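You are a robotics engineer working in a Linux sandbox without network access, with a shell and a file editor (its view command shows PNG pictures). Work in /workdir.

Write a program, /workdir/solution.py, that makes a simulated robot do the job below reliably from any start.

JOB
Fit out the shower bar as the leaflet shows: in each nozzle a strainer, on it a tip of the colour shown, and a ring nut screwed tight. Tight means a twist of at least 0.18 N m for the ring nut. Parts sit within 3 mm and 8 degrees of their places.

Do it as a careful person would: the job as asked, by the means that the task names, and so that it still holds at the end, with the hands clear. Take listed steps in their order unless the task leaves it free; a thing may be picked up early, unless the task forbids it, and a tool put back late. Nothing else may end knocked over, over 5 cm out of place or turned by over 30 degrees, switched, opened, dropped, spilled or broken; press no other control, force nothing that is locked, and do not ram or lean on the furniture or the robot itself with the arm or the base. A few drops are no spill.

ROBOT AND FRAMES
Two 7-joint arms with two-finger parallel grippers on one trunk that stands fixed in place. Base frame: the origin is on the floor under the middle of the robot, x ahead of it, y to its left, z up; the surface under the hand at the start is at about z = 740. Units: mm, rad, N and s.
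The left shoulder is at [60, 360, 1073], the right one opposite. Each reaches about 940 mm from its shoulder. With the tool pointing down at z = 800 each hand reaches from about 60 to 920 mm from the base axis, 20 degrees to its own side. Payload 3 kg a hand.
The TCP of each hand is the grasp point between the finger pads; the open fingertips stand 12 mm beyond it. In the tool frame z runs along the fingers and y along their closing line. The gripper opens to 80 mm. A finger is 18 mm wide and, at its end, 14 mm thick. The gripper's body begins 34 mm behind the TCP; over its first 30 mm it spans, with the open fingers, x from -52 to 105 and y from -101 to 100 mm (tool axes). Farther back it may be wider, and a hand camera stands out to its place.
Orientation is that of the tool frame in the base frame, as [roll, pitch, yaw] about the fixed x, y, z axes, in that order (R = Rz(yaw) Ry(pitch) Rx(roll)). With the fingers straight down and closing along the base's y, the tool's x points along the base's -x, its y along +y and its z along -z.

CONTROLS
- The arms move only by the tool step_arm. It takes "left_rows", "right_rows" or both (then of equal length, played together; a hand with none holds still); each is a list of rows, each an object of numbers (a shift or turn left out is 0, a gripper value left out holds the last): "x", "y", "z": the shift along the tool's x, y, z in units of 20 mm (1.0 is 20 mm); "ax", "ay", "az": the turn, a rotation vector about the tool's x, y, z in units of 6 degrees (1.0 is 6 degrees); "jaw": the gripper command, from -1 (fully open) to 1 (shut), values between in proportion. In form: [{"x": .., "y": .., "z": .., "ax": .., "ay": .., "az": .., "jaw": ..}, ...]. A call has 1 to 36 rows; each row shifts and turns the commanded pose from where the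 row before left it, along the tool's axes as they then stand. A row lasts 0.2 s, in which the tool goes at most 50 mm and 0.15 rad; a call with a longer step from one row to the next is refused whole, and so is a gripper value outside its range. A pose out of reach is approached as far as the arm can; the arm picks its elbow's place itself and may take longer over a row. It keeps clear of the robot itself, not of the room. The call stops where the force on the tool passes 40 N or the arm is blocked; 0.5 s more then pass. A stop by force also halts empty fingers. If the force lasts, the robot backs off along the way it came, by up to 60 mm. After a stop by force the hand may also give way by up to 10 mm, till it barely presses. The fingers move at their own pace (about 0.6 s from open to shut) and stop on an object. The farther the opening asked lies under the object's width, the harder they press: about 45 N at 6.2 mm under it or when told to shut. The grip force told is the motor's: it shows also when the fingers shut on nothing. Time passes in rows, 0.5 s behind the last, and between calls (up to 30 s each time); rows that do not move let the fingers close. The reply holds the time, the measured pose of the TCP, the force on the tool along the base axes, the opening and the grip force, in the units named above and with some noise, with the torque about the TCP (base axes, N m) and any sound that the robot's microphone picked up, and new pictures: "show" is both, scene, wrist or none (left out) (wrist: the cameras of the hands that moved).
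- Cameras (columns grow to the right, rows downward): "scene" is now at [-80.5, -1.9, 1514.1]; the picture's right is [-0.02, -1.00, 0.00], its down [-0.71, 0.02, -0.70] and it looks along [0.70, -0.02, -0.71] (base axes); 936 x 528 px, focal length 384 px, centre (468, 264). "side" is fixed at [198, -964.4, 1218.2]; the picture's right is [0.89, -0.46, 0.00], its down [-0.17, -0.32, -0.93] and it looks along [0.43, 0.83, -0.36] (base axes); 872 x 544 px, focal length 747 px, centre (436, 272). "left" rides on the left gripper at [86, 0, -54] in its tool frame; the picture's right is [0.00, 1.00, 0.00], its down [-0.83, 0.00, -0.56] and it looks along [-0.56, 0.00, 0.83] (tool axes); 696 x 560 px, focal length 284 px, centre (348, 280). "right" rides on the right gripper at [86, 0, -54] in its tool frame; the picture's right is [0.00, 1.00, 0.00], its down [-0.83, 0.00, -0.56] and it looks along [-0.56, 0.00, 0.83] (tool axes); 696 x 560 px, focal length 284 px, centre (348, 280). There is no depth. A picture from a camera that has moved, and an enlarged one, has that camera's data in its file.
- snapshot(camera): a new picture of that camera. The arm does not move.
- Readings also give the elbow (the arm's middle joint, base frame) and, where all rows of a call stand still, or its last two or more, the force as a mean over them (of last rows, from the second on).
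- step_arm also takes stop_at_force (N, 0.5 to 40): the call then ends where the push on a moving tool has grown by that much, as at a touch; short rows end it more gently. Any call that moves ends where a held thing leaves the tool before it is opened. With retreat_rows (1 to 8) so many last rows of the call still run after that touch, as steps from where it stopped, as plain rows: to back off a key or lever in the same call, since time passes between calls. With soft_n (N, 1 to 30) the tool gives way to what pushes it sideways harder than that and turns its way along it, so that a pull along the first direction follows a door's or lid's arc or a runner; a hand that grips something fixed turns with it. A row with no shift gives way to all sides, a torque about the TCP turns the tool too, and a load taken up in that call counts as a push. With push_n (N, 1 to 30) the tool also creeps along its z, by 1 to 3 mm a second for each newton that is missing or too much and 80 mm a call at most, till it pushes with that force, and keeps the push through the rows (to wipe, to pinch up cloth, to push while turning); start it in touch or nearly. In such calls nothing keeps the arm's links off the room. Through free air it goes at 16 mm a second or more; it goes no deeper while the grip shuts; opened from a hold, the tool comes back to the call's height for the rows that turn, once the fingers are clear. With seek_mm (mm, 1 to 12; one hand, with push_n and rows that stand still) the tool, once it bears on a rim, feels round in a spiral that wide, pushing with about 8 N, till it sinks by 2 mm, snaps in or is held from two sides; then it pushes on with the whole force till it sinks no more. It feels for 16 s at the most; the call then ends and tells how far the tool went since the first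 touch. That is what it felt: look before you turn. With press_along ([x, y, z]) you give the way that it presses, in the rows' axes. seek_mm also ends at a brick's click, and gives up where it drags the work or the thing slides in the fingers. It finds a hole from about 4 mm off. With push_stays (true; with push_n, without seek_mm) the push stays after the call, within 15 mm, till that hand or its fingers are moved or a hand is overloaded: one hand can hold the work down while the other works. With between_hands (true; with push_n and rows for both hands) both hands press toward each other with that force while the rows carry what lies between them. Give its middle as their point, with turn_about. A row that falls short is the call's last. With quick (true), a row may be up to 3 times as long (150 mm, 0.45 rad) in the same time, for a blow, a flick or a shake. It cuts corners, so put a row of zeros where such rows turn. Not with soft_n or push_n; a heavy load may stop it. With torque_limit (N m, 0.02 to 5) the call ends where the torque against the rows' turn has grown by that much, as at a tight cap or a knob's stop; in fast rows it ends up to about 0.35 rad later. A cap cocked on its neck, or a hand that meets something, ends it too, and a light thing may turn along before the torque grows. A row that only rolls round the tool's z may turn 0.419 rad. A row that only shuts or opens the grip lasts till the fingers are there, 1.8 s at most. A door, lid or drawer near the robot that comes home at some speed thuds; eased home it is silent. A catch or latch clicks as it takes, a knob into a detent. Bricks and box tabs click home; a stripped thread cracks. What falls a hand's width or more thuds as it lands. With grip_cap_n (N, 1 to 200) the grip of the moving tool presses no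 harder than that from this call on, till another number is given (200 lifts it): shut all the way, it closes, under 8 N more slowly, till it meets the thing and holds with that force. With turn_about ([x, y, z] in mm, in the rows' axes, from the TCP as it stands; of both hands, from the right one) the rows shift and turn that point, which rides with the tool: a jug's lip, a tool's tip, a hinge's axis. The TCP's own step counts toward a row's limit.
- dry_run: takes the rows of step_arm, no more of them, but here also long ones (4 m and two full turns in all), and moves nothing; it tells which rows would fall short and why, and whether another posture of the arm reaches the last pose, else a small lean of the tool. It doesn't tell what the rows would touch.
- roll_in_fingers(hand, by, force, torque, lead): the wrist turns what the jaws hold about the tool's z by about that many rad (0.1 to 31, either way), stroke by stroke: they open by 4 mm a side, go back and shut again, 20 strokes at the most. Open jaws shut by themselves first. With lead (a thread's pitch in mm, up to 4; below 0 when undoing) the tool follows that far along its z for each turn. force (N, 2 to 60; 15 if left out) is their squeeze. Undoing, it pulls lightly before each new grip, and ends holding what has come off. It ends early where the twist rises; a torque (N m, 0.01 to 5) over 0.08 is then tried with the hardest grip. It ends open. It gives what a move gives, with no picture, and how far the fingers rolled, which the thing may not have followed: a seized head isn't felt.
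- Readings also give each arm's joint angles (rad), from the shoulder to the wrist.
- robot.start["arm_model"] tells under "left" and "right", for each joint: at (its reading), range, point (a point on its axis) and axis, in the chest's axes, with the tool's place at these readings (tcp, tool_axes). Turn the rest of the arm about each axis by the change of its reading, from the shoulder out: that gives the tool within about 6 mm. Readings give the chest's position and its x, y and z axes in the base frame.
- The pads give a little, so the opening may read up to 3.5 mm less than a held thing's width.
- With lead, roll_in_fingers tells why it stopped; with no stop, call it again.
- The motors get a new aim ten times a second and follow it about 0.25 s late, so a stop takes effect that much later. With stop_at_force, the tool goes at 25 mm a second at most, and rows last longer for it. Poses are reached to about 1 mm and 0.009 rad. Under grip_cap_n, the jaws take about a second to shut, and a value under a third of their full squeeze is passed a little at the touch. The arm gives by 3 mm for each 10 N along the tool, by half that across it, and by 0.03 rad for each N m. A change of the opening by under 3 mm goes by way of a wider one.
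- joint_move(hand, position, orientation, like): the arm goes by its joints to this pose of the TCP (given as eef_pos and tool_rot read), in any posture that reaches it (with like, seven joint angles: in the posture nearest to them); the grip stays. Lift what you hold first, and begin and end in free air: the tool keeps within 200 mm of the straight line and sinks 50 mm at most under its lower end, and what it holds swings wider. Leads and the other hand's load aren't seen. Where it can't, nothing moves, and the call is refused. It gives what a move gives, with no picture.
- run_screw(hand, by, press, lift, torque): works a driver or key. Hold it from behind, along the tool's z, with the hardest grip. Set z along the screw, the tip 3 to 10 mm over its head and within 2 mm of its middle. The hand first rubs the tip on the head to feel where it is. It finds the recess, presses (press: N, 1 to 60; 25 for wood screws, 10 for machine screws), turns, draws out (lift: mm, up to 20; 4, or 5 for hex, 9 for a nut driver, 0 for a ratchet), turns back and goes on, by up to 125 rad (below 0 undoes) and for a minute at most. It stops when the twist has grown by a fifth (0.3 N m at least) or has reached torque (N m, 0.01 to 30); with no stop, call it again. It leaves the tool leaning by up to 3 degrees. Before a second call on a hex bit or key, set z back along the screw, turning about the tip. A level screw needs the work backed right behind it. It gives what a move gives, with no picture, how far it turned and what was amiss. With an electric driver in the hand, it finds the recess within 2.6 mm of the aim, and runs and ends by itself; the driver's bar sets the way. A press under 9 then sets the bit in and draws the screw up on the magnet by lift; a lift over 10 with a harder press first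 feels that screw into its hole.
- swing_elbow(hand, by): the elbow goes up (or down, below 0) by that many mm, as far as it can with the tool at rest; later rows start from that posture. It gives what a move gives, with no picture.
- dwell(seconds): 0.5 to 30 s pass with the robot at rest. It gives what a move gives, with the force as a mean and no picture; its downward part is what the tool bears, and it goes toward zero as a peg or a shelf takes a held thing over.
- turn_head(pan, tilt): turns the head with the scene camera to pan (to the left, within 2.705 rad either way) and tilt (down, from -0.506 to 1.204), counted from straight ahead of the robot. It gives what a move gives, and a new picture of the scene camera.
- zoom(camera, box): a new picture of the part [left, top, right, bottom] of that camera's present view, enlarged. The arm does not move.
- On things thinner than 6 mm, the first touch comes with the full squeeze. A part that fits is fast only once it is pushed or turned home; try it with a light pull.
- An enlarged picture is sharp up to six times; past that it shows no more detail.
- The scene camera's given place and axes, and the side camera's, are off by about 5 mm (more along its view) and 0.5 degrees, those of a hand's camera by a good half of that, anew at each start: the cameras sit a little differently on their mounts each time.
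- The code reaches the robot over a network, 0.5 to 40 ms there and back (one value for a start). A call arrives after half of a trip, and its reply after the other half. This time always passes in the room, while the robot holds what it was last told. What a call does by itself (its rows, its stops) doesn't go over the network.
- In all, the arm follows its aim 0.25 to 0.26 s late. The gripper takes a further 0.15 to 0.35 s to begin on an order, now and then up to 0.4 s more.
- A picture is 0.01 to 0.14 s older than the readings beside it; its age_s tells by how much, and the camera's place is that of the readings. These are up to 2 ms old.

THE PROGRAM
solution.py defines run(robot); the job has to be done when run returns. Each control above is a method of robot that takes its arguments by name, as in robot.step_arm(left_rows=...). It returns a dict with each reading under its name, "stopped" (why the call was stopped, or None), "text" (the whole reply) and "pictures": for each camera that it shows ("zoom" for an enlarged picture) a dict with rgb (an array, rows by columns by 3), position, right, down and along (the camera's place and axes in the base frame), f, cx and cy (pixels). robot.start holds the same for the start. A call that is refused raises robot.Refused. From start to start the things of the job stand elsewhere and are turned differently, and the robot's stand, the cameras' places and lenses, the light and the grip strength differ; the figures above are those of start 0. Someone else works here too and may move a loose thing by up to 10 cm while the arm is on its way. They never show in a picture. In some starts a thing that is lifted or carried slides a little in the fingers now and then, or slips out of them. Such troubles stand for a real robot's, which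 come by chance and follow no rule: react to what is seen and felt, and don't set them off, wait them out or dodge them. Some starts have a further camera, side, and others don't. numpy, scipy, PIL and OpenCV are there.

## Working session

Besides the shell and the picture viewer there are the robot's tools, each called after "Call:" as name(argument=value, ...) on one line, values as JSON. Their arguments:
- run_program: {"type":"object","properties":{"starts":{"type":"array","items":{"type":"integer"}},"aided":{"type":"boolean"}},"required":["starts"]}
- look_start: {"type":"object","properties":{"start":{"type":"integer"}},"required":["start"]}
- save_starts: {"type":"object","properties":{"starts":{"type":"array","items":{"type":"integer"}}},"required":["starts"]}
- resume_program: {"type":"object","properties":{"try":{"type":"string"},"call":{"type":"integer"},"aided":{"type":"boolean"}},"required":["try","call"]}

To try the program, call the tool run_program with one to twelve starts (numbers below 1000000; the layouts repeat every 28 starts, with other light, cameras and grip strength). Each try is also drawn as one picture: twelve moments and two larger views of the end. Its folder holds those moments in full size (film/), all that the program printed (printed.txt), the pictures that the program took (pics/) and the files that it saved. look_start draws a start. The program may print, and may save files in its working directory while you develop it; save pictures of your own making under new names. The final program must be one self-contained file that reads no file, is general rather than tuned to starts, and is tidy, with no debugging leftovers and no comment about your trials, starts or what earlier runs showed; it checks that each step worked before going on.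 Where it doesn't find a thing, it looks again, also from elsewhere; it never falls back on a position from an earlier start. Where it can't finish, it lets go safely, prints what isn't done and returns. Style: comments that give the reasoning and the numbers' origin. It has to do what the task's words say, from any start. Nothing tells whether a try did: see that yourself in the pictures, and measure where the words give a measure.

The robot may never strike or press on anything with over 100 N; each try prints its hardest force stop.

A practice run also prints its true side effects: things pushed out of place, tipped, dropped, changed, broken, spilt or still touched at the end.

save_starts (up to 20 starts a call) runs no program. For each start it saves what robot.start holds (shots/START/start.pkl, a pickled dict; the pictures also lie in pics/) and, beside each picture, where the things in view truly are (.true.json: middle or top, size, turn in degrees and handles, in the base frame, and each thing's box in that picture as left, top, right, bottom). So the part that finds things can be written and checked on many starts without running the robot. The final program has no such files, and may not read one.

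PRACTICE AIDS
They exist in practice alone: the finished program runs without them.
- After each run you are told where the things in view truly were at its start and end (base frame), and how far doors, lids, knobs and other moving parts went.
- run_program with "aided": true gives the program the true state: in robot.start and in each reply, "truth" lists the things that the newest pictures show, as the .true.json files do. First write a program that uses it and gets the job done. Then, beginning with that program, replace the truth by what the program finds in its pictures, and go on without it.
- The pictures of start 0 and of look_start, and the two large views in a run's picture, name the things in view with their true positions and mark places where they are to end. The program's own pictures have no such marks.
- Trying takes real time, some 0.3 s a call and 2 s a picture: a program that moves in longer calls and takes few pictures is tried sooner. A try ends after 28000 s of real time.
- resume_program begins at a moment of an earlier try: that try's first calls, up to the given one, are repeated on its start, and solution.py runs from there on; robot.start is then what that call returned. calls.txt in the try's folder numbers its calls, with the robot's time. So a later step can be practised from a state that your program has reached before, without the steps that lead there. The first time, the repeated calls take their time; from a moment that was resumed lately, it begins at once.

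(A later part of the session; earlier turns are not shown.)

```bash
cd /workdir && cat src/30_arm.py src/40_bench.py
```

```text
# ---------------------------------------------------------------------------------------------
# The arms
# ---------------------------------------------------------------------------------------------

CAMERA_PLACE = np.array([86.0, 0.0, -54.0])


def swept(outline, y0, y1, spacing=2.0):
    """Points on a line through (x, z) corners of the tool frame, swept from y0 to y1."""
    line = np.concatenate([np.linspace(a, b, math.ceil(math.dist(a, b) / spacing) + 1)
                           for a, b in zip(outline, outline[1:])])
    return np.array([(x, y, z) for y in np.linspace(y0, y1, math.ceil(abs(y1 - y0) / (2.5 * spacing)) + 1)
                     for x, z in line])


# The hand's underside, from the robot's description, pictures of its profile and touches on the bar.
HAND_BODY = np.concatenate([
    swept([(-27, -105), (-19, -60), (-17.5, -37), (-15, -34.5),
           (15, -34.5), (17.5, -37), (19, -60), (27, -105)], -101, 101),                        # housing
    swept([(-52, -84), (-52, -45), (-20, -45)], -18, 18),                                       # plug
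    swept([(28, -87), (77, -66)], -6, 6),                                                       # stalk
    swept([(73, -63), (95, -50), (110, -71), (90, -86)], -14, 14),                              # camera
    swept([(-46, -250), (-46, -110), (46, -110), (46, -250)], -96, 96, 12)])                    # wrist


def fingers(opening, spacing=2.0, margin=0.0):
    """Each finger in three steps: 18 x 14 mm at its end, and cranked outwards above the pad."""
    steps = ((9.0, 14, 12, -8), (9.5, 19, -8, -15), (10.5, 25, -15, -35))     # half width, thickness, from z, to z
    return [swept([(-x - margin, z1), (-x - margin, z0 + margin), (x + margin, z0 + margin), (x + margin, z1)],
                  side * (opening / 2 - margin), side * (opening / 2 + y + margin), spacing)
            for x, y, z0, z1 in steps for side in (-1, 1)]


@cache
def hand_skin(opening):
    return np.concatenate([HAND_BODY] + fingers(opening))


def clearance(pose, skin, blocks):
    """The gap between the hand and the nearest block, as far as it is under 16 mm."""
    points, gap = pose.carry(skin), 16.0
    for block in blocks:
        # Every 29th point is enough to tell a block that is far off.
        if block.clearance(points[::29]) < gap + 30:
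            near = points if block.slope else points[points[:, 2] < block.top + block.dome + max(gap, 0)]
            gap = min(gap, block.clearance(near)) if len(near) else gap
    return gap


@dataclass
class Pose:
    tcp: np.ndarray
    yaw: float = 0.0
    lean: float = 0.0

    @property
    def axes(self):
        return tool_axes(self.yaw, self.lean)

    def shifted(self, shift):
        return Pose(self.tcp + shift, self.yaw, self.lean)

    def carry(self, points):
        """From the tool frame to the base frame."""
        return self.tcp + points @ self.axes.T

    def steps_to(self, other, pace):
        """Poses on the straight way to the other, `pace` mm and 0.13 rad apart at most."""
        shift, yaw, lean = other.tcp - self.tcp, other.yaw - self.yaw, other.lean - self.lean
        count = max(1, math.ceil(max(length(shift) / pace, math.hypot(yaw, lean) / 0.13)))
        return [Pose(self.tcp + s * shift, self.yaw + s * yaw, self.lean + s * lean)
                for s in np.arange(1, count + 1) / count]


class Arm:
    """One arm with its gripper and its camera."""

    def __init__(self, robot, side):
        self.robot, self.side = robot, side
        self.sign = 1 if side == 'left' else -1
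        self.shoulder = np.array([60.0, 360.0 * self.sign, 1073.0])
        self.mount = np.zeros(6)         # how the camera really sits, see Crew.calibrate
        self.offset = np.zeros(3)        # from this arm's figures to the frame both arms share
        self.wood = np.zeros(3)
        self.wall_y = 520.0              # as near as it can be, till the bar tells where it is
        picture = robot.start['pictures'][side]
        told = self.told_camera(picture)
        # The pose readings and the camera's told place differ by a steady mm or two.
        self.bias = np.zeros(3)
        self.note(robot.start)
        self.bias = told.origin - self.tcp - self.axes @ CAMERA_PLACE
        self.lens = Camera(CAMERA_PLACE, self.axes.T @ told.axes, told.f, told.centre)
        self.size = np.array(picture['rgb'].shape[1::-1])
        self.forget_aim()

    # --- readings ---

    def note(self, reply):
        self.reply = reply
        self.axes = Rotation.from_euler('xyz', reply[self.side + '_tool_rot']).as_matrix()
        self.opening = reply[self.side + '_gripper_width']
        self.force = np.array(reply[self.side + '_wrist_force'])
        self.moment = np.array(reply[self.side + '_moment'])

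    @property
    def tcp(self):
        return self.reply[self.side + '_eef_pos'] + self.bias + self.offset

    @property
    def pose(self):
        yaw = wrap(math.atan2(-self.axes[0, 1], self.axes[1, 1]), self.middle_yaw(self.tcp))
        return Pose(self.tcp, yaw, math.atan2(self.axes[:, 2] @ heading(yaw), -self.axes[2, 2]))

    def forget_aim(self):
        """Rows count from the commanded pose. After a stop that is the measured one."""
        self.aim_tcp, self.aim_axes = self.tcp - self.offset, self.axes

    # --- reach ---

    def azimuth(self, point):
        return math.atan2(point[1] - self.shoulder[1], point[0] - self.shoulder[0])

    def middle_yaw(self, point):
        """The last joint turns 164 degrees each way from here, by the arm model's ranges."""
        return self.azimuth(point) - self.sign * 45 * DEG

    def posture(self, pose):
        """The arm at this pose with its elbow on top: the places of elbow and wrist from the shoulder,
        the sine of the wrist's downward bend, and the last joint's angle from its middle.

        By the arm model the upper arm is 327 mm long and the forearm 393, with its axis 12 degrees
        steeper. From the wrist a crank goes 88 mm on to the tool's axis, 207 mm over the TCP.
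        """
        axes = pose.axes
        span = pose.tcp - 207 * axes[:, 2] - self.shoulder
        crank = unit(unit(span * LEVEL) @ axes[:, :2])
        for _ in range(3):               # crank and forearm set each other's direction
            wrist = span - 88 * axes[:, :2] @ crank
            ahead, reach = unit(wrist * LEVEL), length(wrist)
            pitch = (math.asin(wrist[2] / reach) - 12 * DEG
                     - math.acos(min(1.0, (393 ** 2 - 327 ** 2 + reach ** 2) / (2 * 393 * reach))))
            bend = axes[:, 2] @ (math.sin(pitch) * ahead - math.cos(pitch) * UP)
            if bend < 0:
                break
            crank = unit(0.2 * crank + (math.cos(pitch) * ahead + math.sin(pitch) * UP) @ axes[:, :2])
        elbow = wrist - 393 * (math.cos(pitch + 12 * DEG) * ahead + math.sin(pitch + 12 * DEG) * UP)
        roll = wrap(-math.atan2(crank[1], -crank[0]), pose.yaw - self.azimuth(pose.tcp)) + self.sign * 45 * DEG
        return elbow, wrist, bend, roll

    def spare_reach(self, pose):
        """How far the pose is from the arm's limits, in mm or what counts as such. A wrist that is
        nearly straight makes the elbow swing wide; the elbow's housing stands out by 90 mm."""
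        elbow, wrist, bend, roll = self.posture(pose)
        return min(719 - length(wrist), length(wrist) - 280, 200 * (bend - 0.1), (164 - abs(roll) / DEG) / 1.6,
                   self.wall_y - self.shoulder[1] - elbow[1] - 130)

    # --- moving ---

    def rows(self, frames):
        """Rows that take the commanded pose through these (tcp, axes)."""
        rows, tcp, axes = [], self.aim_tcp + self.offset, self.aim_axes
        for next_tcp, next_axes in frames:
            step = np.append(axes.T @ (next_tcp - tcp) / 20, rotvec(axes.T @ next_axes) / (6 * DEG))
            rows.append(dict(zip(('x', 'y', 'z', 'ax', 'ay', 'az'), np.round(step, 5).tolist())))
            tcp, axes = next_tcp, next_axes
        return rows

    def play(self, frames, opening=None, **options):
        """Run through the frames, a row each. Returns why the robot stopped, or None."""
        for first in range(0, len(frames), 36):
            batch = frames[first:first + 36]
            rows = self.rows(batch)
            if opening is not None:
                rows[0]['jaw'] = 1 - opening / 40
            self.note(self.robot.step_arm(**{self.side + '_rows': rows}, **options))
            self.aim_tcp, self.aim_axes = batch[-1][0] - self.offset, batch[-1][1]
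            if self.reply['stopped']:
                self.forget_aim()
                return self.reply['stopped']
        return None

    def follow(self, poses, pace=40.0, **options):
        """Straight legs through the poses. A row's rest at each keeps the arm from cutting the
        corner, and two at the end let it come to rest for a picture."""
        # Long turns and stops of the other arm shift the commanded pose unseen, while the measured
        # one is off by a mm: halfway between the two is the best guess.
        self.aim_tcp = (self.aim_tcp + self.tcp - self.offset) / 2
        self.aim_axes = turn(rotvec(self.axes @ self.aim_axes.T) / 2) @ self.aim_axes
        steps = []
        for start, end in zip([self.pose] + poses, poses):
            if length(end.tcp - start.tcp) + 100 * length(rotvec(end.axes @ start.axes.T)) > 2:
                steps += start.steps_to(end, pace) + [end]
        frames, stop = [(step.tcp, step.axes) for step in steps + poses[-1:]], None
        while frames and not stop:       # in pieces, as the elbow may wander by 30 mm a row
            count = max(2, min(int(self.raise_elbow() / 30), 14))
            stop, frames = self.play(frames[:count], **options), frames[count:]
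        return stop

    def slide(self, shift, pace, **options):
        """A straight move from the commanded pose, which keeps what settle has made up for."""
        count = max(1, math.ceil(length(shift) / pace))
        start = self.aim_tcp + self.offset
        return self.play([(start + shift * (k + 1) / count, self.aim_axes) for k in range(count)], **options)

    def settle(self, pose):
        """The arm comes to rest in steps of about 1 mm and 0.009 rad: go to the nearest."""
        for _ in range(5):
            shift, spin = pose.tcp - self.tcp, rotvec(pose.axes @ self.axes.T)
            shift = np.where(abs(shift) > [0.55, 0.55, 1.2], np.round(shift), 0)
            spin = np.where(abs(spin) > 0.0065, spin, 0)
            if not (shift.any() or spin.any()) or length(shift) > 20 or length(spin) > 0.1:
                return
            if self.play([(self.aim_tcp + self.offset + shift, turn(spin) @ self.aim_axes)]):
                return

    def twist(self, angle, pace=0.14, sink=0.0, **options):
        """Turn about the vertical through the TCP (anticlockwise from above) and sink meanwhile."""
        count = max(1, math.ceil(abs(angle) / pace))
        tcp, axes = self.aim_tcp + self.offset, self.aim_axes
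        return self.play([(tcp - s * sink * UP, turn(s * angle * UP) @ axes)
                          for s in np.arange(1, count + 1) / count], **options)

    def raise_elbow(self):
        """Left to itself the elbow wanders sideways, towards the wall or a joint's limit. Returns
        the room that it then has."""
        def room():
            return self.wall_y - self.reply[self.side + '_elbow'][1] - 100

        left = np.cross(UP, unit(self.posture(self.pose)[1] * LEVEL))
        if not -100 < (self.reply[self.side + '_elbow'] - self.shoulder) @ left < np.clip(room() - 70, 25, 100):
            self.note(self.robot.swing_elbow(hand=self.side, by=200))
            self.forget_aim()
        return room()

    @property
    def shoulder_twist(self):
        return abs(self.reply[self.side + '_joint angles'][2])

    def untwist(self):
        """While the upper arm passes the vertical, the first and third joints may wind up against
        each other, and the first then soon meets its limit. With the upper arm upright they
        unwind without anything else moving much."""
        joints = list(self.reply[self.side + '_joint angles'])
        like = [joints[0] + joints[2], 0.0, 0.0] + joints[3:]
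        with suppress(self.robot.Refused):       # then nothing has moved, and the arm works on as it is
            self.note(self.robot.joint_move(hand=self.side, position=list(self.reply[self.side + '_eef_pos']),
                                            orientation=list(self.reply[self.side + '_tool_rot']), like=like))
            self.forget_aim()

    def grip(self, opening, squeeze=200):
        self.slide(np.zeros(3), 1, opening=opening, grip_cap_n=squeeze)

    # --- looking ---

    def told_camera(self, picture):
        axes = np.stack([picture['right'], picture['down'], picture['along']], 1)
        return Camera(picture['position'] + self.offset, axes, float(picture['f']),
                      np.array([picture['cx'], picture['cy']], float))

    def camera_at(self, tcp, axes):
        lens = self.lens
        return Camera(tcp + axes @ lens.origin, axes @ lens.axes, lens.f, lens.centre).remounted(self.mount)

    def view(self, picture, opening):
        told = self.told_camera(picture)
        view = View(picture['rgb'], told.remounted(self.mount), self.wood)
        view.hand_axes = told.axes @ self.lens.axes.T
        view.hand_tcp = told.origin - view.hand_axes @ CAMERA_PLACE
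        lumps = fingers(opening, 50, 2.0) + [swept([(-21, -44), (-21, -35), (21, -35), (21, -44)], -101, 101, 50)]
        view.hidden = view.cover([view.hand_tcp + lump @ view.hand_axes.T for lump in lumps])
        return view

    def snapshot(self):
        return self.robot.snapshot(camera=self.side)['pictures'][self.side]

    def zoom(self, point, radius):
        """An enlarged picture of all within `radius` of the point, six times at most."""
        camera = self.camera_at(self.tcp, self.axes)
        share = np.clip(2 * radius * camera.scale(point) / self.size[1], 1 / 6, 1)
        half = self.size * share / 2
        middle = np.clip(camera.project(point), half, self.size - half)
        box = np.round(np.append(middle - half, middle + half)).astype(int).tolist()
        return self.robot.zoom(camera=self.side, box=box)['pictures']['zoom']

    def look(self, point=None, radius=None):
        return self.view(self.snapshot() if point is None else self.zoom(point, radius), self.opening)


# ---------------------------------------------------------------------------------------------
# What stands on the bench
# ---------------------------------------------------------------------------------------------

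NOZZLE_Z = BENCH_Z + 68.0
NOZZLE_PITCH = 70.0
WALL_Y = 690.0                           # the room's wall, left of the bar's middle
# Height of a part's foot over the nozzle's rim once it is in its place. The nut first rests on
# the thread, and two turns of 2 mm bring it down to its stop.
SEAT = {STRAINER: -22.5, TIP: 8.7, NUT: -5.2}
NUT_TIGHT = -9.3
# A part is let go this far over its seat and drops home by itself. For the strainer that keeps the
# fingertips, which reach below its collar, off the nozzle.
RELEASE = {STRAINER: 6.0, TIP: 1.0, NUT: 1.0}


@dataclass
class Block:
    """Something in the way: a box on the bench, grown sideways by `rounding` and all round by
    `dome`. Its top may slope up along its own x. As nothing overhangs, a hand that is clear of a
    block can also rise straight up from there."""
    centre: np.ndarray
    angle: float
    half: tuple
    top: float
    rounding: float = 0.0
    dome: float = 0.0
    slope: float = 0.0

    def roof(self, x):
        return self.top + self.slope * np.clip(x + self.half[0], 0, 2 * self.half[0])

    def clearance(self, points):
        x, y = points[:, 0] - self.centre[0], points[:, 1] - self.centre[1]
        cos, sin = math.cos(self.angle), math.sin(self.angle)
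        x, y = cos * x + sin * y, cos * y - sin * x
        aside = corner_distance(abs(x) - self.half[0], abs(y) - self.half[1]) - self.rounding
        if self.slope:
            return float(np.maximum(aside, (points[:, 2] - self.roof(x)) / math.hypot(1, self.slope)).min())
        return float(corner_distance(aside, points[:, 2] - self.top).min()) - self.dome

    def hull(self, margin):
        ring = np.array([heading(a) for a in (np.arange(12) + 0.5) * 30 * DEG])
        rim = np.sign(ring) * [*self.half, 0] + ring * (self.rounding + self.dome + margin)
        lid = rim + np.outer(self.roof(rim[:, 0]) + 0.75 * self.dome + margin - BENCH_Z, UP)
        return at_height(self.centre, BENCH_Z) + np.concatenate([rim, lid]) @ turn(self.angle * UP).T


def corner_distance(a, b):
    """Distance from the quarter plane a <= 0, b <= 0; below 0 inside it."""
    return np.hypot(np.maximum(a, 0), np.maximum(b, 0)) + np.minimum(np.maximum(a, b), 0)


def block_of(part):
    top = part.hoops(part.shape.section)[:, 2].max()
    half = part.shape.height / 2 * math.sin(part.tilt)
    return Block(part.middle, math.atan2(part.axis[1], part.axis[0]), (half, 0), top, part.shape.radius + 1)


@dataclass
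class Fixture:
    """Where a big thing stands. Its own x runs away from the robot, its y along its length."""
    centre: np.ndarray
    angle: float

    def point(self, x, y, z=BENCH_Z):
        return at_height(self.centre + turn(self.angle * UP) @ [x, y, 0], z)

    def block(self, x, y, half, height, **form):
        return Block(self.point(x, y), self.angle, half, BENCH_Z + height, **form)


def find_fixture(views, colour, levels, inside, outside, x_range, max_angle, known=()):
    """Lay a pattern of boxes (x0, x1, y0, y1) on a plan of the bench: those `inside` should have
    the colour at all the levels, those `outside` not. The `known` blocks are left out. Returns the
    best place and its score, 1 for a full match."""
    cell, half = 2.0, np.array([130, 270])
    x, y = np.meshgrid(np.arange(x_range[0] - half[0], x_range[1] + half[0], cell),
                       np.arange(-850, 850, cell), indexing='ij')
    coloured, seen = np.zeros(x.shape), np.zeros(x.shape)
    for view in views:
        mask, match, visible = view.mask(colour), True, True
        hidden = view.hidden | view.cover([block.hull(2.0) for block in known])
        for z in levels:
            points = np.stack([x, y, np.full_like(x, z)], -1)
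            column, row = np.moveaxis(np.clip(view.camera.project(points), 0, view.size - 1).astype(int), -1, 0)
            visible = visible & view.shows(points) & ~hidden[row, column]
            match = match & mask[row, column]
        coloured += match & visible
        seen += visible
    plan = ((2 * coloured - seen) / np.maximum(seen, 1)).astype(np.float32)

    u, v = np.meshgrid(*(np.arange(-h, h + 1, cell) for h in half), indexing='ij')
    best = (None, -1.0)
    for angle in np.arange(-max_angle, max_angle + 0.1, 1.5) * DEG:
        a, b = u * math.cos(angle) + v * math.sin(angle), v * math.cos(angle) - u * math.sin(angle)
        yes, no = (sum((a >= x0) & (a < x1) & (b >= y0) & (b < y1) for x0, x1, y0, y1 in boxes)
                   for boxes in (inside, outside))
        pattern = (yes / yes.sum() - no / no.sum()) / 2
        scores = cv2.matchTemplate(plan, pattern.astype(np.float32), cv2.TM_CCORR)
        at = np.unravel_index(scores.argmax(), scores.shape)
        if scores[at] > best[1]:
            best = Fixture(np.array([x[at] + half[0], y[at] + half[1], BENCH_Z]), angle), float(scores[at])
    return best


class Bench:
    """The fixtures, the loose parts as last seen, and what sits on each nozzle."""

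    def __init__(self):
        self.bar = self.leaflet = self.holder = None
        self.loose = []
        self.ghosts = []                 # sightings that a close look did not bear out
        self.stacks = [[] for _ in range(5)]

    def nozzle(self, index):
        """The nozzle as a part whose foot is the middle of its rim; counted from the robot's right."""
        return Part('steel', self.bar.point(0, (index - 2) * NOZZLE_PITCH, NOZZLE_Z), UP)

    def nozzle_under(self, part):
        if part.middle[2] < NOZZLE_Z - 15:
            return None
        return next((i for i in range(5) if length((part.middle - self.nozzle(i).foot) * LEVEL) < 13), None)

    def fitted(self):
        return [part for stack in self.stacks for part in stack]

    # --- the fixtures ---

    def find_bar(self, views):
        """By its two green clamps, 64 x 22 mm, 48 high and 352 apart. Good to about 10 mm."""
        ends = (-176, 176)
        around = [(x - 8, x + 8, y - 11, y + 11) for x in (-38, 38) for y in ends]
        around += [(-32, 32, y + side - 5, y + side + 5) for y in ends for side in (-16, 16)]
        bar, score = find_fixture(views, 'green', (BENCH_Z + 7, BENCH_Z + 44),
                                  [(-27, 27, y - 7, y + 7) for y in ends], around, (500, 950), 15)
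        self.bar = bar if score > 0.2 else None

    def find_leaflet_and_holder(self, views):
        """The leaflet by its pale lower edge, 418 mm long, behind the bar; then the white holder.
        Returns whether both were found."""
        self.leaflet = self.holder = None
        x = self.bar.centre[0]
        leaflet, score = find_fixture(
            views, 'pale', (BENCH_Z + 2,), [(2, 22, -209, 209)],
            [(-22, -2, -209, 209), (2, 14, -260, -215), (2, 14, 215, 260)], (x + 40, x + 300), 30, self.fixed_blocks())
        self.leaflet = leaflet if score > 0.3 else None
        around = [(-32, -22, -115, 115), (22, 32, -115, 115), (-20, 20, -140, -117), (-20, 20, 117, 140)]
        holder, score = find_fixture(views, 'pale', (BENCH_Z + 5, BENCH_Z + 14), [(-20, 20, -115, 115)],
                                     around, (400, 950), 30, self.fixed_blocks())
        self.holder = holder if score > 0.5 else None
        return bool(self.leaflet and self.holder)

    def fixed_blocks(self, colour=None):
        """The fixtures, or those of them that show this colour. Nearly all show black somewhere."""
        bar = self.bar
        blocks = [(bar.block(0, 0, (0, 185), 25, dome=16.8), ''),                                   # pipe
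                  (bar.block(0, -209, (19, 9), 44), 'yellow red'),                                  # brass cap
                  (bar.block(0, 203, (25, 3), 50), '')]                                             # flange
        for y in (-176, 176):                                                                       # clamps, bolts
            blocks += [(bar.block(0, y, (32, 11), 48), 'green'), (bar.block(0, y, (25, 0), 52, rounding=5), '')]
        blocks += [(Block(self.nozzle(i).foot, 0, (0, 0), NOZZLE_Z, 13), '') for i in range(5)]
        if self.leaflet:                                       # 265 mm high, leaning back by 30 degrees
            sheet = self.leaflet.block(70, 0, (76, 218), 0, slope=1 / math.tan(30 * DEG))
            blocks.append((sheet, 'green red yellow blue'))
        if self.holder and colour != 'black':
            blocks.append((self.holder.block(0, 0, (21, 117), 15), ''))
        return [block for block, colours in blocks if colour in (None, 'black') or colour in colours]

    def blocks(self, but=()):
        """All that a hand has to keep clear of."""
        wall = self.bar.block(0, WALL_Y + 100, (900, 100), 1000)
        return self.fixed_blocks() + [wall] + [block_of(p) for p in self.loose + self.fitted() if p not in but]

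    def blocks_round(self, index, but=()):
        """The same for work on one nozzle."""
        foot = self.nozzle(index).foot
        return [block for block in self.blocks(but) if not block.rounding or length((block.centre - foot) * LEVEL) > 10]

    def way_out(self, part):
        """The shift that draws a part out from under the bulge of the pipe and its ends."""
        rim = (part.hoops(part.shape.section) - self.bar.centre) @ turn(self.bar.angle * UP)
        side = math.copysign(1, rim[:, 0].mean())
        under = rim[(rim[:, 1] > -220) & (rim[:, 1] < 208) & (rim[:, 2] < 25)]
        depth = (np.where(under[:, 1] > 198, 27, 21) - side * under[:, 0]).max(initial=0)
        return side * depth * heading(self.bar.angle) * (abs(rim[:, 0].mean()) > 15)

    def has_room(self, point):
        """On this bench's top, which reaches from 490 mm before the bar to 330 behind it."""
        x, y, _ = (point - self.bar.centre) @ turn(self.bar.angle * UP)
        return -490 < x < 320 and abs(y) < 635

    # --- the loose parts ---

    def blind(self, view, colour=None):
        """Where the view tells nothing of loose parts (of this colour)."""
        blocks = self.fixed_blocks(colour) + [block_of(p) for p in self.fitted() if colour in (None, p.colour)]
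        return view.hidden | view.cover([block.hull(2.0) for block in blocks])

    def sightings(self, view, colour):
        """Patches of the colour with about a part's size, taken for upright parts."""
        shape, blind = SHAPE[colour], self.blind(view, colour)
        rim = cv2.dilate(np.pad(blind, 1, constant_values=True).astype(np.uint8), np.ones((5, 5)))[1:-1, 1:-1] > 0
        height = np.mean([z for _, z in shape.lumps[0]]) if shape is STRAINER else 0.45 * shape.height
        for patch in view.patches(colour, blind):
            spot = view.camera.on_level(pixels_of(patch).mean(0), BENCH_Z + height)
            if not self.has_room(spot):
                continue
            part = Part(colour, at_height(spot, BENCH_Z), UP)
            outline = view.outline(part)
            if 0.3 < patch.sum() / max(outline.sum(), 1) < 2.2 and outline[patch].mean() > 0.45:
                cut_off = (patch & rim).any()
                part.doubt = 2.5 / view.camera.scale(spot) + cut_off * shape.radius
                yield part

    def update(self, view):
        """Take in a wide view: better places, new parts, and parts that are no longer there."""
        in_the_open = ~self.blind(view)
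        for colour in SHAPE:
            for sighting in self.sightings(view, colour):
                def gap(part):           # across the line of sight, as a fallen part lies lower
                    behind = view.camera.on_level(view.camera.project(part.core), sighting.core[2])
                    return length(behind - sighting.core) - part.doubt - sighting.doubt
                known = min((p for p in self.loose + self.ghosts if p.colour == colour), key=gap, default=None)
                if known is None or gap(known) > 9:
                    self.loose.append(sighting)
                elif sighting.doubt < known.doubt:
                    known.take_pose(sighting)
            mask = view.mask(colour)
            others = view.cover([block_of(p).hull(0) for p in self.loose if p.colour != colour])
            for part in [p for p in self.loose if p.colour == colour and view.shows(p.core, 15)]:
                outline = view.outline(part)
                if (view.camera.scale(part.core) > 0.7 and (in_the_open & ~others)[outline].mean() > 0.8
                        and mask[outline].mean() < 0.05):
                    self.loose.remove(part)
```

```bash
cd /workdir && cat src/50_moves.py src/60_plan.py
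```

```text
# ---------------------------------------------------------------------------------------------
# Getting about and getting one's bearings
# ---------------------------------------------------------------------------------------------

CRUISE_Z = NOZZLE_Z + 31 + 13            # the top of a fitted tip, and room to spare


class Trouble(Exception):
    """A step did not go as planned. The job looks again and plans anew."""


class GiveUp(Exception):
    """There is no safe way to go on."""


def is_knock(stop):
    return bool(stop) and ('blocked' in stop or 'limit' in stop)


class Crew:
    """The two arms at the bench. One works while the other waits out of its way."""

    def __init__(self, robot):
        self.robot = robot
        self.arms = [Arm(robot, 'right'), Arm(robot, 'left')]
        self.bench = Bench()
        self.knocks = 0

    @staticmethod
    def parking(arm):
        """Out to the side with the upper arm upright, and with the left hand 50 mm off the wall."""
        return Pose(np.array([530.0, min(480.0 * arm.sign, arm.wall_y - 150), 980.0]))

    def spare_room(self, arm, pose):
        """The arm's spare reach, or less where it comes near the parked one."""
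        other = self.arms[arm is self.arms[0]]
        return min(arm.spare_reach(pose), length((pose.tcp - self.parking(other).tcp) * LEVEL) - 280)

    def is_parked(self, arm):
        return arm is None or length(arm.tcp - self.parking(arm).tcp) < 20

    def park(self, arm):
        if not self.is_parked(arm):
            self.route(arm, self.parking(arm))
        if arm.shoulder_twist > 1.0:
            arm.untwist()

    def travel(self, arm, goal, **options):
        self.park(self.arms[arm is self.arms[0]])
        if arm.shoulder_twist > 1.9:
            self.route(arm, self.parking(arm), **options)
            arm.untwist()
        self.route(arm, goal, **options)

    @staticmethod
    def lifted(pose, skin):
        """The pose, raised if need be till the hand and its load pass over all but the leaflet."""
        return pose.shifted(UP * max(0.0, CRUISE_Z - pose.carry(skin)[:, 2].min()))

    def route(self, arm, goal, skin=None, opening=None):
        """Straight up, across, and straight down to the goal. Where the way across would graze
        the leaflet or the wall or leave the arm's reach, it is taken nearer to the robot. For a
        big turn the hand stands upright, so that the last joint alone makes it."""
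        skin = hand_skin(round(max(arm.opening, opening or 0))) if skin is None else skin
        start, end = self.lifted(arm.pose, skin), self.lifted(goal, skin)
        tall = [block for block in self.bench.blocks() if block.slope or block.top > CRUISE_Z] if self.bench.bar else []
        room = min(12, clearance(start, skin, tall) - 1, clearance(end, skin, tall) - 1)
        reach = min(0, arm.spare_reach(start), arm.spare_reach(end))
        big_turn = abs(end.yaw - start.yaw) > 45 * DEG and max(abs(start.lean), abs(end.lean)) > 22 * DEG

        def corner(pose, pull, upright):
            tcp = pose.tcp
            if pull:
                pull = min(pull, length((tcp - arm.shoulder) * LEVEL) - 480)
                tcp = at_height(tcp - pull * heading(arm.azimuth(tcp)), max(start.tcp[2], end.tcp[2]))
            return self.lifted(Pose(tcp, pose.yaw, 0.0 if upright else pose.lean), skin)

        def flaw(step):
            low = shortfall(step.carry(skin)[:, 2].min(), CRUISE_Z - 6)
            return shortfall(arm.spare_reach(step), reach) + 10 * (low + shortfall(clearance(step, skin, tall), room))

        least = math.inf
        for upright, pull in product((big_turn, not big_turn), range(0, 401, 50)):
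            way = [start, corner(start, pull, upright), corner(end, pull, upright), end]
            worst = max(flaw(step) for a, b in zip(way, way[1:]) for step in a.steps_to(b, 40))
            if worst < least:
                least, corners = worst, way
            if worst == 0:
                break
        # The fingers change their opening only once they are up and clear.
        if opening is not None and abs(opening - arm.opening) > 3:
            stop = arm.follow([start]) or arm.follow(corners[1:] + [goal], opening=opening)
        else:
            stop = arm.follow(corners + [goal])
        self.check(arm, goal, stop)

    def check(self, arm, goal, stop):
        self.knocks += is_knock(stop)
        if self.knocks > 3 and is_knock(stop):
            raise GiveUp('the arms keep meeting things that were not seen')
        if stop:
            raise Trouble(stop)
        if length(arm.tcp - goal.tcp) > 8 or length(rotvec(goal.axes @ arm.axes.T)) > 0.04:
            raise Trouble(f'the {arm.side} arm does not reach its pose')

    def hover(self, arm, point, height, turned=0.0, lean=0.0):
        """Take the open hand that high over the point, or as near to that as it can go. `turned`
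        counts from the arm's own direction. Returns False if there is no such place."""
        skin, blocks, azimuth = hand_skin(80), self.bench.blocks(), arm.azimuth(point)
        for out in sorted(range(-375, 200, 15), key=abs):
            pose = Pose(point + out * heading(azimuth) + (height + max(0, -out / 3)) * UP, azimuth + turned, lean)
            if self.spare_room(arm, pose) > 10 and clearance(pose, skin, blocks) > 15:
                self.travel(arm, pose, opening=80)
                return True
        return False

    def nearest_arm(self, point):
        return min(self.arms, key=lambda arm: length(point - arm.shoulder))

    # --- the first look round ---

    def get_bearings(self):
        """Find the fixtures and the parts, and set both hand cameras true on the way."""
        pictures = []
        for x, y in ((600, 230), (540, 150), (700, 180)):
            for arm in self.arms:
                self.route(arm, Pose(np.array([x, y * arm.sign, 1060.0])), opening=80)
                pictures.append((arm, arm.snapshot()))
                if len(pictures) <= 2:
                    arm.wood = wood_tint(arm.view(pictures[-1][1], 80))
            views = [arm.view(picture, 80) for arm, picture in pictures]
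            self.bench.find_bar(views)
            if self.bench.bar and self.bench.find_leaflet_and_holder(views):
                break
        if not self.bench.bar:
            raise GiveUp('the shower bar is not to be seen')
        for arm in self.arms:
            arm.wall_y = self.bench.bar.centre[1] + WALL_Y
        for arm in self.arms:
            self.calibrate(arm)
        views = [arm.view(picture, 80) for arm, picture in pictures]
        self.bench.find_leaflet_and_holder(views)
        for view in views:
            self.bench.update(view)

    def calibrate(self, arm):
        """Find how the camera sits on the hand, and just where the bar is.

        The camera is some 3 mm and 0.3 degrees off its told place, and a tip has under 1 mm of
        play. Seen with the hand turned and leant both ways, from near and far, the nozzles' rims
        stay in one place only if the mount is right.
        """
        bar, own = self.bench.bar, 2 + arm.sign
        rims = []                        # (nozzle, camera as told, pixel of the rim's middle)
        slack = np.array([3, 3, 3, 0.01, 0.01, 0.01, 20, 20, 4, 0.1])

        def rim_at(q, index):
            return Fixture(bar.centre + q[6:9], bar.angle + q[9]).point(0, (index - 2) * NOZZLE_PITCH, NOZZLE_Z + q[8])

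        def misses(q):
            return np.concatenate([(told.remounted(q[:6]).project(rim_at(q, i)) - pixel) / told.scale(rim_at(q, i))
                                   for i, told, pixel in rims] + [np.zeros(0)])

        q = np.zeros(10)
        looks = (170, 0, 0), (50, 0, 0), (60, 80, -20), (70, 80, 20), (70, -80, 20), (60, -80, -20)
        for height, turned, lean in looks:
            if not self.hover(arm, rim_at(q, own), height, turned * DEG, lean * DEG):
                continue
            roam = 14 if height > 100 else 7
            for index in range(5) if height > 100 else (own, own + arm.sign):
                picture = arm.zoom(rim_at(q, index), 18 + roam)
                view = arm.view(picture, arm.opening)
                rim, support = fit_part([view], Part('steel', rim_at(q, index), UP), (20, 20, 3, 0, 0, 0), roam)
                if support > 0.3:
                    rims.append((index, arm.told_camera(picture), view.camera.project(rim.foot)))
            q = least_squares(lambda q: np.append(misses(q), 0.1 * q / slack), q, x_scale=slack,
                              loss='soft_l1', f_scale=0.3).x
            arm.mount = q[:6]
        if len(rims) < 9 or np.median(abs(misses(q))) > 0.3:
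            raise GiveUp(f'the {arm.side} camera does not see the nozzles clearly')
        # The first arm says where the bar is; the other's figures are shifted to agree with it.
        if arm is self.arms[0]:
            self.bench.bar = Fixture(at_height(rim_at(q, 2), BENCH_Z), bar.angle + q[9])
        arm.offset = arm.offset + self.bench.nozzle(own).foot - rim_at(q, own)


def wood_tint(view):
    """Wood fills most of the bench's near half, so the median there is its tint."""
    x, y = np.meshgrid(np.arange(450, 800, 10.0), np.arange(-450, 400, 10.0))
    points = np.stack([x, y, np.full_like(x, BENCH_Z)], -1).reshape(-1, 3)
    return np.median(sample(view.tint, view.camera.project(points[view.shows(points)])), 0)


# ---------------------------------------------------------------------------------------------
# Choosing grips
# ---------------------------------------------------------------------------------------------

# The TCP's height over a standing part's foot: the pads then hold the strainer's collar, the
# tip's body clear of its flange, and the nut's upper half.
GRIP_STANDING = {STRAINER: 33.0, TIP: 20.0, NUT: 22.0}
# The same along a fallen part, far enough from the foot for the fingers to clear the bench once
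# the part has been stood up.
GRIP_FALLEN = {STRAINER: 28.0, TIP: 16.0, NUT: 19.0}
# Let go at a smaller tilt than this, a part drops back onto its foot (about half its tipping angle).
RIGHTS_ITSELF = {STRAINER: 5 * DEG, TIP: 27 * DEG, NUT: 25 * DEG}
STANDING = 12 * DEG
SCREW_OPENING = 47
# The arm strays from its path by about 1 mm, at worst by 2.5. Where nothing else will do, a gap
# within that is tried too: the hand goes down gently and stops at a touch.
SAFE_GAP, LEAST_GAP = 2.5, 0.0
AS_IT_IS = 45.0                          # a cost above that of any move that turns a fallen part
LEANS = [0.0] + [sign * a * DEG for a in range(7, 57, 7) for sign in (-1, 1)]


@dataclass
class Move:
    """Pick a part up, and fit it on a nozzle or (with none given) stand it on a free spot."""
    cost: float
    arm: Arm
    part: Part
    pick: Pose
    opening: float
    put: Pose = None
    nozzle: int = None


def in_hand(part, tcp, axes):
    """The part in the tool frame."""
    return Part(part.colour, (part.foot - tcp) @ axes, part.axis @ axes)


def held_at(held, tcp, axes):
    return held.moved(tcp, axes)


def righting_lean(held):
    """The lean of the hand at which the held part stands upright."""
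    return -math.atan2(held.axis[0], -held.axis[2])


def opening_for(part, yaw, play):
    return round(np.ptp(part.hoops(part.shape.section) @ heading(yaw + math.pi / 2)) + 2 * play)


def fingertips(lean):
    """How far they reach below the TCP."""
    return 12 * math.cos(lean) + 9.5 * abs(math.sin(lean))


def headroom(pose, skin):
    """How far the hand is off the bench."""
    return pose.tcp[2] + (skin @ pose.axes[2]).min() - BENCH_Z


def purchase(part, pose):
    """How many mm of the part's flank lie between the pads (18 x 18 mm), well in from their edges."""
    (_, low), (_, high) = part.shape.flanks[-1]
    line = (part.foot + np.outer(np.arange(low + 0.5, high), part.axis) - pose.tcp) @ pose.axes
    return float((np.clip(8 - abs(line[:, 0]), 0, 1) * np.clip(9.5 - abs(line[:, 2] - 1), 0, 1)).sum())


class Planner:
    """Looks for poses that the arm reaches and that keep the whole hand clear of everything.

    Costs are in rough units of "awkwardness": ten degrees of lean cost 1, a stop on the bench on
    the way costs 7, and a gap under 9 mm costs the more the narrower it is.
    """

    def __init__(self, crew):
        self.crew, self.bench = crew, crew.bench
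        self.failed = []                 # (arm, pose) that looked possible and were not

    def has_failed(self, arm, pose):
        """One failure may have been bad luck."""
        return sum(length(pose.tcp - p.tcp) / 5 + 100 * math.hypot(pose.yaw - p.yaw, pose.lean - p.lean) < 12
                   for a, p in self.failed if a is arm) > 1

    def cost(self, arm, pose, opening, blocks):
        skin = hand_skin(opening)
        if self.crew.spare_room(arm, pose) < 10 or headroom(pose, skin) < 1.9 or self.has_failed(arm, pose):
            return math.inf
        gap = clearance(pose, skin, blocks)
        return math.inf if gap < SAFE_GAP else abs(pose.lean) / (10 * DEG) + 0.15 * shortfall(gap, 9) ** 2

    def stance(self, arm, pose_at, yaws, opening, blocks):
        """The cheapest of the poses at these yaws, which come in order of preference."""
        best = math.inf, None
        for rank, yaw in enumerate(yaws):
            pose = pose_at(yaw)
            if 0.04 * rank + abs(pose.lean) / (10 * DEG) < best[0]:
                cost = 0.04 * rank + self.cost(arm, pose, opening, blocks)
                best = (cost, pose) if cost < best[0] else best
        return best

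    def all_yaws(self, arm, point, best=None):
        """Every 15 degrees from square to the bar, by their distance from the arm's own direction."""
        best = arm.azimuth(point) if best is None else best
        yaws = [wrap(self.bench.bar.angle + a * DEG, arm.middle_yaw(point)) for a in range(0, 360, 15)]
        return sorted(yaws, key=lambda yaw: abs(yaw - best))

    def grip_pose(self, part, yaw, lean):
        """The fingertips stay 2 mm over the bench, or over the rim of a nozzle that the part is in."""
        along = (GRIP_STANDING if part.tilt < STANDING else GRIP_FALLEN)[part.shape]
        tcp = part.foot + along * part.axis
        closing = heading(yaw + math.pi / 2)
        tcp = tcp + closing * ((part.middle - tcp) @ closing)
        floor = NOZZLE_Z if self.bench.nozzle_under(part) is not None else BENCH_Z
        return Pose(at_height(tcp, max(tcp[2], floor + 2 + fingertips(lean))), yaw, lean)

    def pick(self, arm, part, lean, blocks, yaws=None):
        """(cost, pose, opening). Where room is short, the fingers open less wide."""
        best = math.inf, None, None
        for extra, play in ((0.0, 7), (1.5, 4)):
            for group in [self.all_yaws(arm, part.foot)] if yaws is None else [[yaw] for yaw in yaws]:
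                if extra < best[0]:
                    opening = opening_for(part, group[0], play)
                    cost, pose = self.stance(arm, lambda yaw: self.grip_pose(part, yaw, lean), group, opening, blocks)
                    best = (cost + extra, pose, opening) if cost + extra < best[0] else best
        return best

    def tight_pick(self, arm, part, blocks):
        """Like pick, for a part against the bar or at the end of the arm's reach: yaw and lean are
        free, and the pads may take it by its top and near their edge."""
        def pose_at(q):
            yaw, lean, ahead, up = q
            return self.grip_pose(part, yaw * DEG, lean * DEG).shifted(ahead * heading(yaw * DEG) + abs(up) * UP)

        def weigh(q):
            """The cost, and by how much the pose misses what is needed at the least."""
            pose = pose_at(q)
            skin = hand_skin(opening_for(part, pose.yaw, 4))
            gap, reach, hold = clearance(pose, skin, blocks), self.crew.spare_room(arm, pose), purchase(part, pose)
            return (abs(pose.lean) / (10 * DEG) + 0.15 * shortfall(gap, 9) ** 2 + 0.05 * shortfall(reach, 10) ** 2
                    + 0.25 * shortfall(hold, 8) ** 2 + 0.02 * (q[2] ** 2 + q[3] ** 2),
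                    shortfall(gap, LEAST_GAP) + shortfall(reach, 1.5) + shortfall(hold, 2.5)
                    + shortfall(headroom(pose, skin), 1.9) + self.has_failed(arm, pose))

        def strain(q):
            return np.dot(weigh(q), (1, 20))

        seeds = [min(([yaw / DEG, lean, ahead, 3] for lean in range(-40, 41, 10) for ahead in (-4, 4)), key=strain)
                 for yaw in self.all_yaws(arm, part.foot)]
        best = math.inf, None, None
        for seed in sorted(seeds, key=strain)[:5]:
            for size in (6, -3, 1.5):
                seed = minimize(strain, seed, method='Nelder-Mead', options={
                    'initial_simplex': seed + size * np.eye(5, 4, -1), 'maxfev': 120, 'xatol': 0.2, 'fatol': 0.1}).x
            cost, missed = weigh(seed)
            if missed < 0.1 and cost < best[0]:
                best = cost, pose_at(seed), opening_for(part, seed[0] * DEG, 4)
        return best

    def can_pick(self, part, blocks):
        return any(self.pick(arm, part, lean, blocks)[0] < 5 for lean in LEANS[:7] for arm in self.crew.arms)

    def direct(self, part, index):
        """From where it stands straight onto the nozzle. The hand may turn about the vertical on
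        the way, but has to keep its lean for the part to stay upright."""
        best = Move(math.inf, None, part, None, 0)
        if part.tilt > STANDING:
            return best
        tcp = self.bench.nozzle(index).foot + (SEAT[part.shape] + GRIP_STANDING[part.shape] + RELEASE[part.shape]) * UP
        at_part, at_nozzle = self.bench.blocks([part]), self.bench.blocks_round(index, [part])
        for lean in LEANS[:11]:
            for arm in self.crew.arms:
                if 2 * abs(lean) / (10 * DEG) >= best.cost:
                    return best
                put_cost, put = self.stance(arm, lambda yaw: Pose(tcp, yaw, lean), self.all_yaws(arm, tcp),
                                            opening_for(part, 0, 6), at_nozzle)
                if put_cost < best.cost:
                    cost, pick, opening = self.pick(arm, part, lean, at_part)
                    cost += put_cost + length(tcp - arm.shoulder) / 1000
                    if cost < best.cost:
                        best = Move(cost, arm, part, pick, opening, put, index)
        return best

    def free_spots(self, near, but=()):
        """Three places, well apart, that both hands reach upright; the roomiest first."""
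        blocks, spots, chosen = self.bench.blocks(but), [], []
        for x in range(430, 680, 30):
            for y in range(-240, 241, 30):
                spot = np.array([x, y, BENCH_Z + 5])
                if all(self.crew.spare_room(arm, Pose(spot, arm.azimuth(spot))) > 10 for arm in self.crew.arms):
                    room = min(block.clearance(spot[None]) for block in blocks)
                    spots.append((min(room, 120) - 0.04 * length(spot - near), room, at_height(spot, BENCH_Z)))
        for _, room, spot in sorted(spots, key=lambda entry: -entry[0]):
            if room > 30 and all(length(spot - other) > 55 for other in chosen):
                chosen.append(spot)
        return chosen[:3]

    def set_down(self, arm, held, pose, spots, blocks):
        """(cost, pose) that stands the held part on the bench, for a hand now at `pose`. Where the
        hand cannot lean that far, the part is laid on its side, to be stood up with a new grip.
        Failing that too, it is put down as it is: in the open there is a wider choice of grips."""
        hoops, upright = held.hoops(held.shape.section), righting_lean(held)
        options = []                     # (extra cost, lean)
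        if abs(held.axis[1]) < math.sin(15 * DEG):
            for short in np.arange(0, RIGHTS_ITSELF[held.shape], 2 * DEG):
                options.append((short / (3 * DEG), upright - math.copysign(short, upright)))
            flat = upright - math.copysign(90 * DEG, upright)
            options += [(15 + short / (5 * DEG), flat - math.copysign(short, flat))
                        for short in np.arange(0, 26, 5) * DEG]
        else:                            # held end to end or askew, it cannot be stood up
            options.append((15.0, pose.lean))
        options += [(AS_IT_IS, pose.lean), (AS_IT_IS + 7, 0.0)]

        def easiest_yaw(spot, lean):
            """A lying part is best taken up again if its top points away from the robot, and
            fingers that point back at the robot leave the wrist the most play."""
            x, y, z = tool_axes(0, lean) @ held.axis
            if abs(z) < 0.7:
                return wrap(arm.azimuth(spot) - math.atan2(y, x), arm.middle_yaw(spot))
            if abs(lean) < 22 * DEG or abs(lean - pose.lean) < 10 * DEG:
                return pose.yaw
            return arm.azimuth(spot) - (lean > 0) * arm.sign * math.pi

        best = math.inf, None
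        for (extra, lean), spot in product(options, spots):
            # Where the fingertips would meet the bench first, the part has to drop the rest.
            up = tool_axes(0, lean)[2]
            touch = -(hoops @ up).min()
            height = max(touch, 2 - (hand_skin(56) @ up).min())
            extra += (height - touch) ** 2

            def pose_at(yaw):
                return Pose(at_height(spot - tool_axes(yaw, lean) @ held.middle, BENCH_Z + height), yaw, lean)
            if abs(lean) < 65 * DEG and extra + abs(lean) / (10 * DEG) < best[0]:
                cost, put = self.stance(arm, pose_at, self.all_yaws(arm, spot, easiest_yaw(spot, lean)), 56, blocks)
                best = (cost + extra, put) if cost + extra < best[0] else best
        return best

    def relay(self, part):
        """To a free spot, where either hand can take it afresh; a fallen part is stood up on the
        way. For that the fingers close across it, and the hand then tips over by the part's tilt."""
        best = Move(math.inf, None, part, None, 0)
        blocks, spots = self.bench.blocks([part]), self.free_spots(part.foot, [part])
        arms = [arm for arm in self.crew.arms if length(part.middle - arm.shoulder) < 965]

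        def consider(arm, cost, pick, opening):
            nonlocal best
            cost += 7 + length(part.foot - arm.shoulder) / 1000
            if cost < best.cost:
                cost += self.set_down(arm, in_hand(part, pick.tcp, pick.axes), pick, spots, blocks)[0]
                best = Move(cost, arm, part, pick, opening) if cost < best.cost else best

        lying = STANDING < part.tilt < math.pi - STANDING
        bearing = math.atan2(part.axis[1], part.axis[0])
        for lean in np.arange(-52, 29, 4) * DEG if part.tilt > STANDING else LEANS[:7]:
            for arm in arms:
                yaws = [wrap(bearing + k * math.pi, arm.middle_yaw(part.foot)) for k in (0, 1)]
                for choice in ([yaw] for yaw in yaws) if lying else [None]:
                    if 7 + abs(lean) / (10 * DEG) < best.cost:
                        consider(arm, *self.pick(arm, part, lean, blocks, choice))
        if best.cost > (11 if part.tilt < STANDING else AS_IT_IS + 15):
            for arm in arms:
                consider(arm, *self.tight_pick(arm, part, blocks))
        return best

    def strokes(self, index):
        """(arm, pose at the start of a stroke, its angle) for screwing: the longest clockwise
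        stroke to be had, with the hand upright if it can be."""
        tcp = self.bench.nozzle(index).foot + (NUT_TIGHT + GRIP_STANDING[NUT]) * UP
        blocks, skin = self.bench.blocks_round(index), hand_skin(SCREW_OPENING)
        best, step = (0.0, None), 7 * DEG
        for lean in LEANS[:11]:
            for arm in sorted(self.crew.arms, key=lambda arm: length(tcp - arm.shoulder)):
                worth, run = 1 / (1 + abs(lean) / (30 * DEG)), 0
                for yaw in arm.middle_yaw(tcp) + np.arange(-20, 21) * step if 40 * worth > best[0] else ():
                    pose = Pose(tcp, yaw, lean)
                    free = (self.crew.spare_room(arm, pose) > 6 and not self.has_failed(arm, pose)
                            and clearance(pose, skin, blocks) > SAFE_GAP + 1)
                    run = run + 1 if free else 0
                    if run > 3 and (run - 1) * worth > best[0]:
                        best = (run - 1) * worth, (arm, pose, (run - 1) * step)
        return best[1]
```

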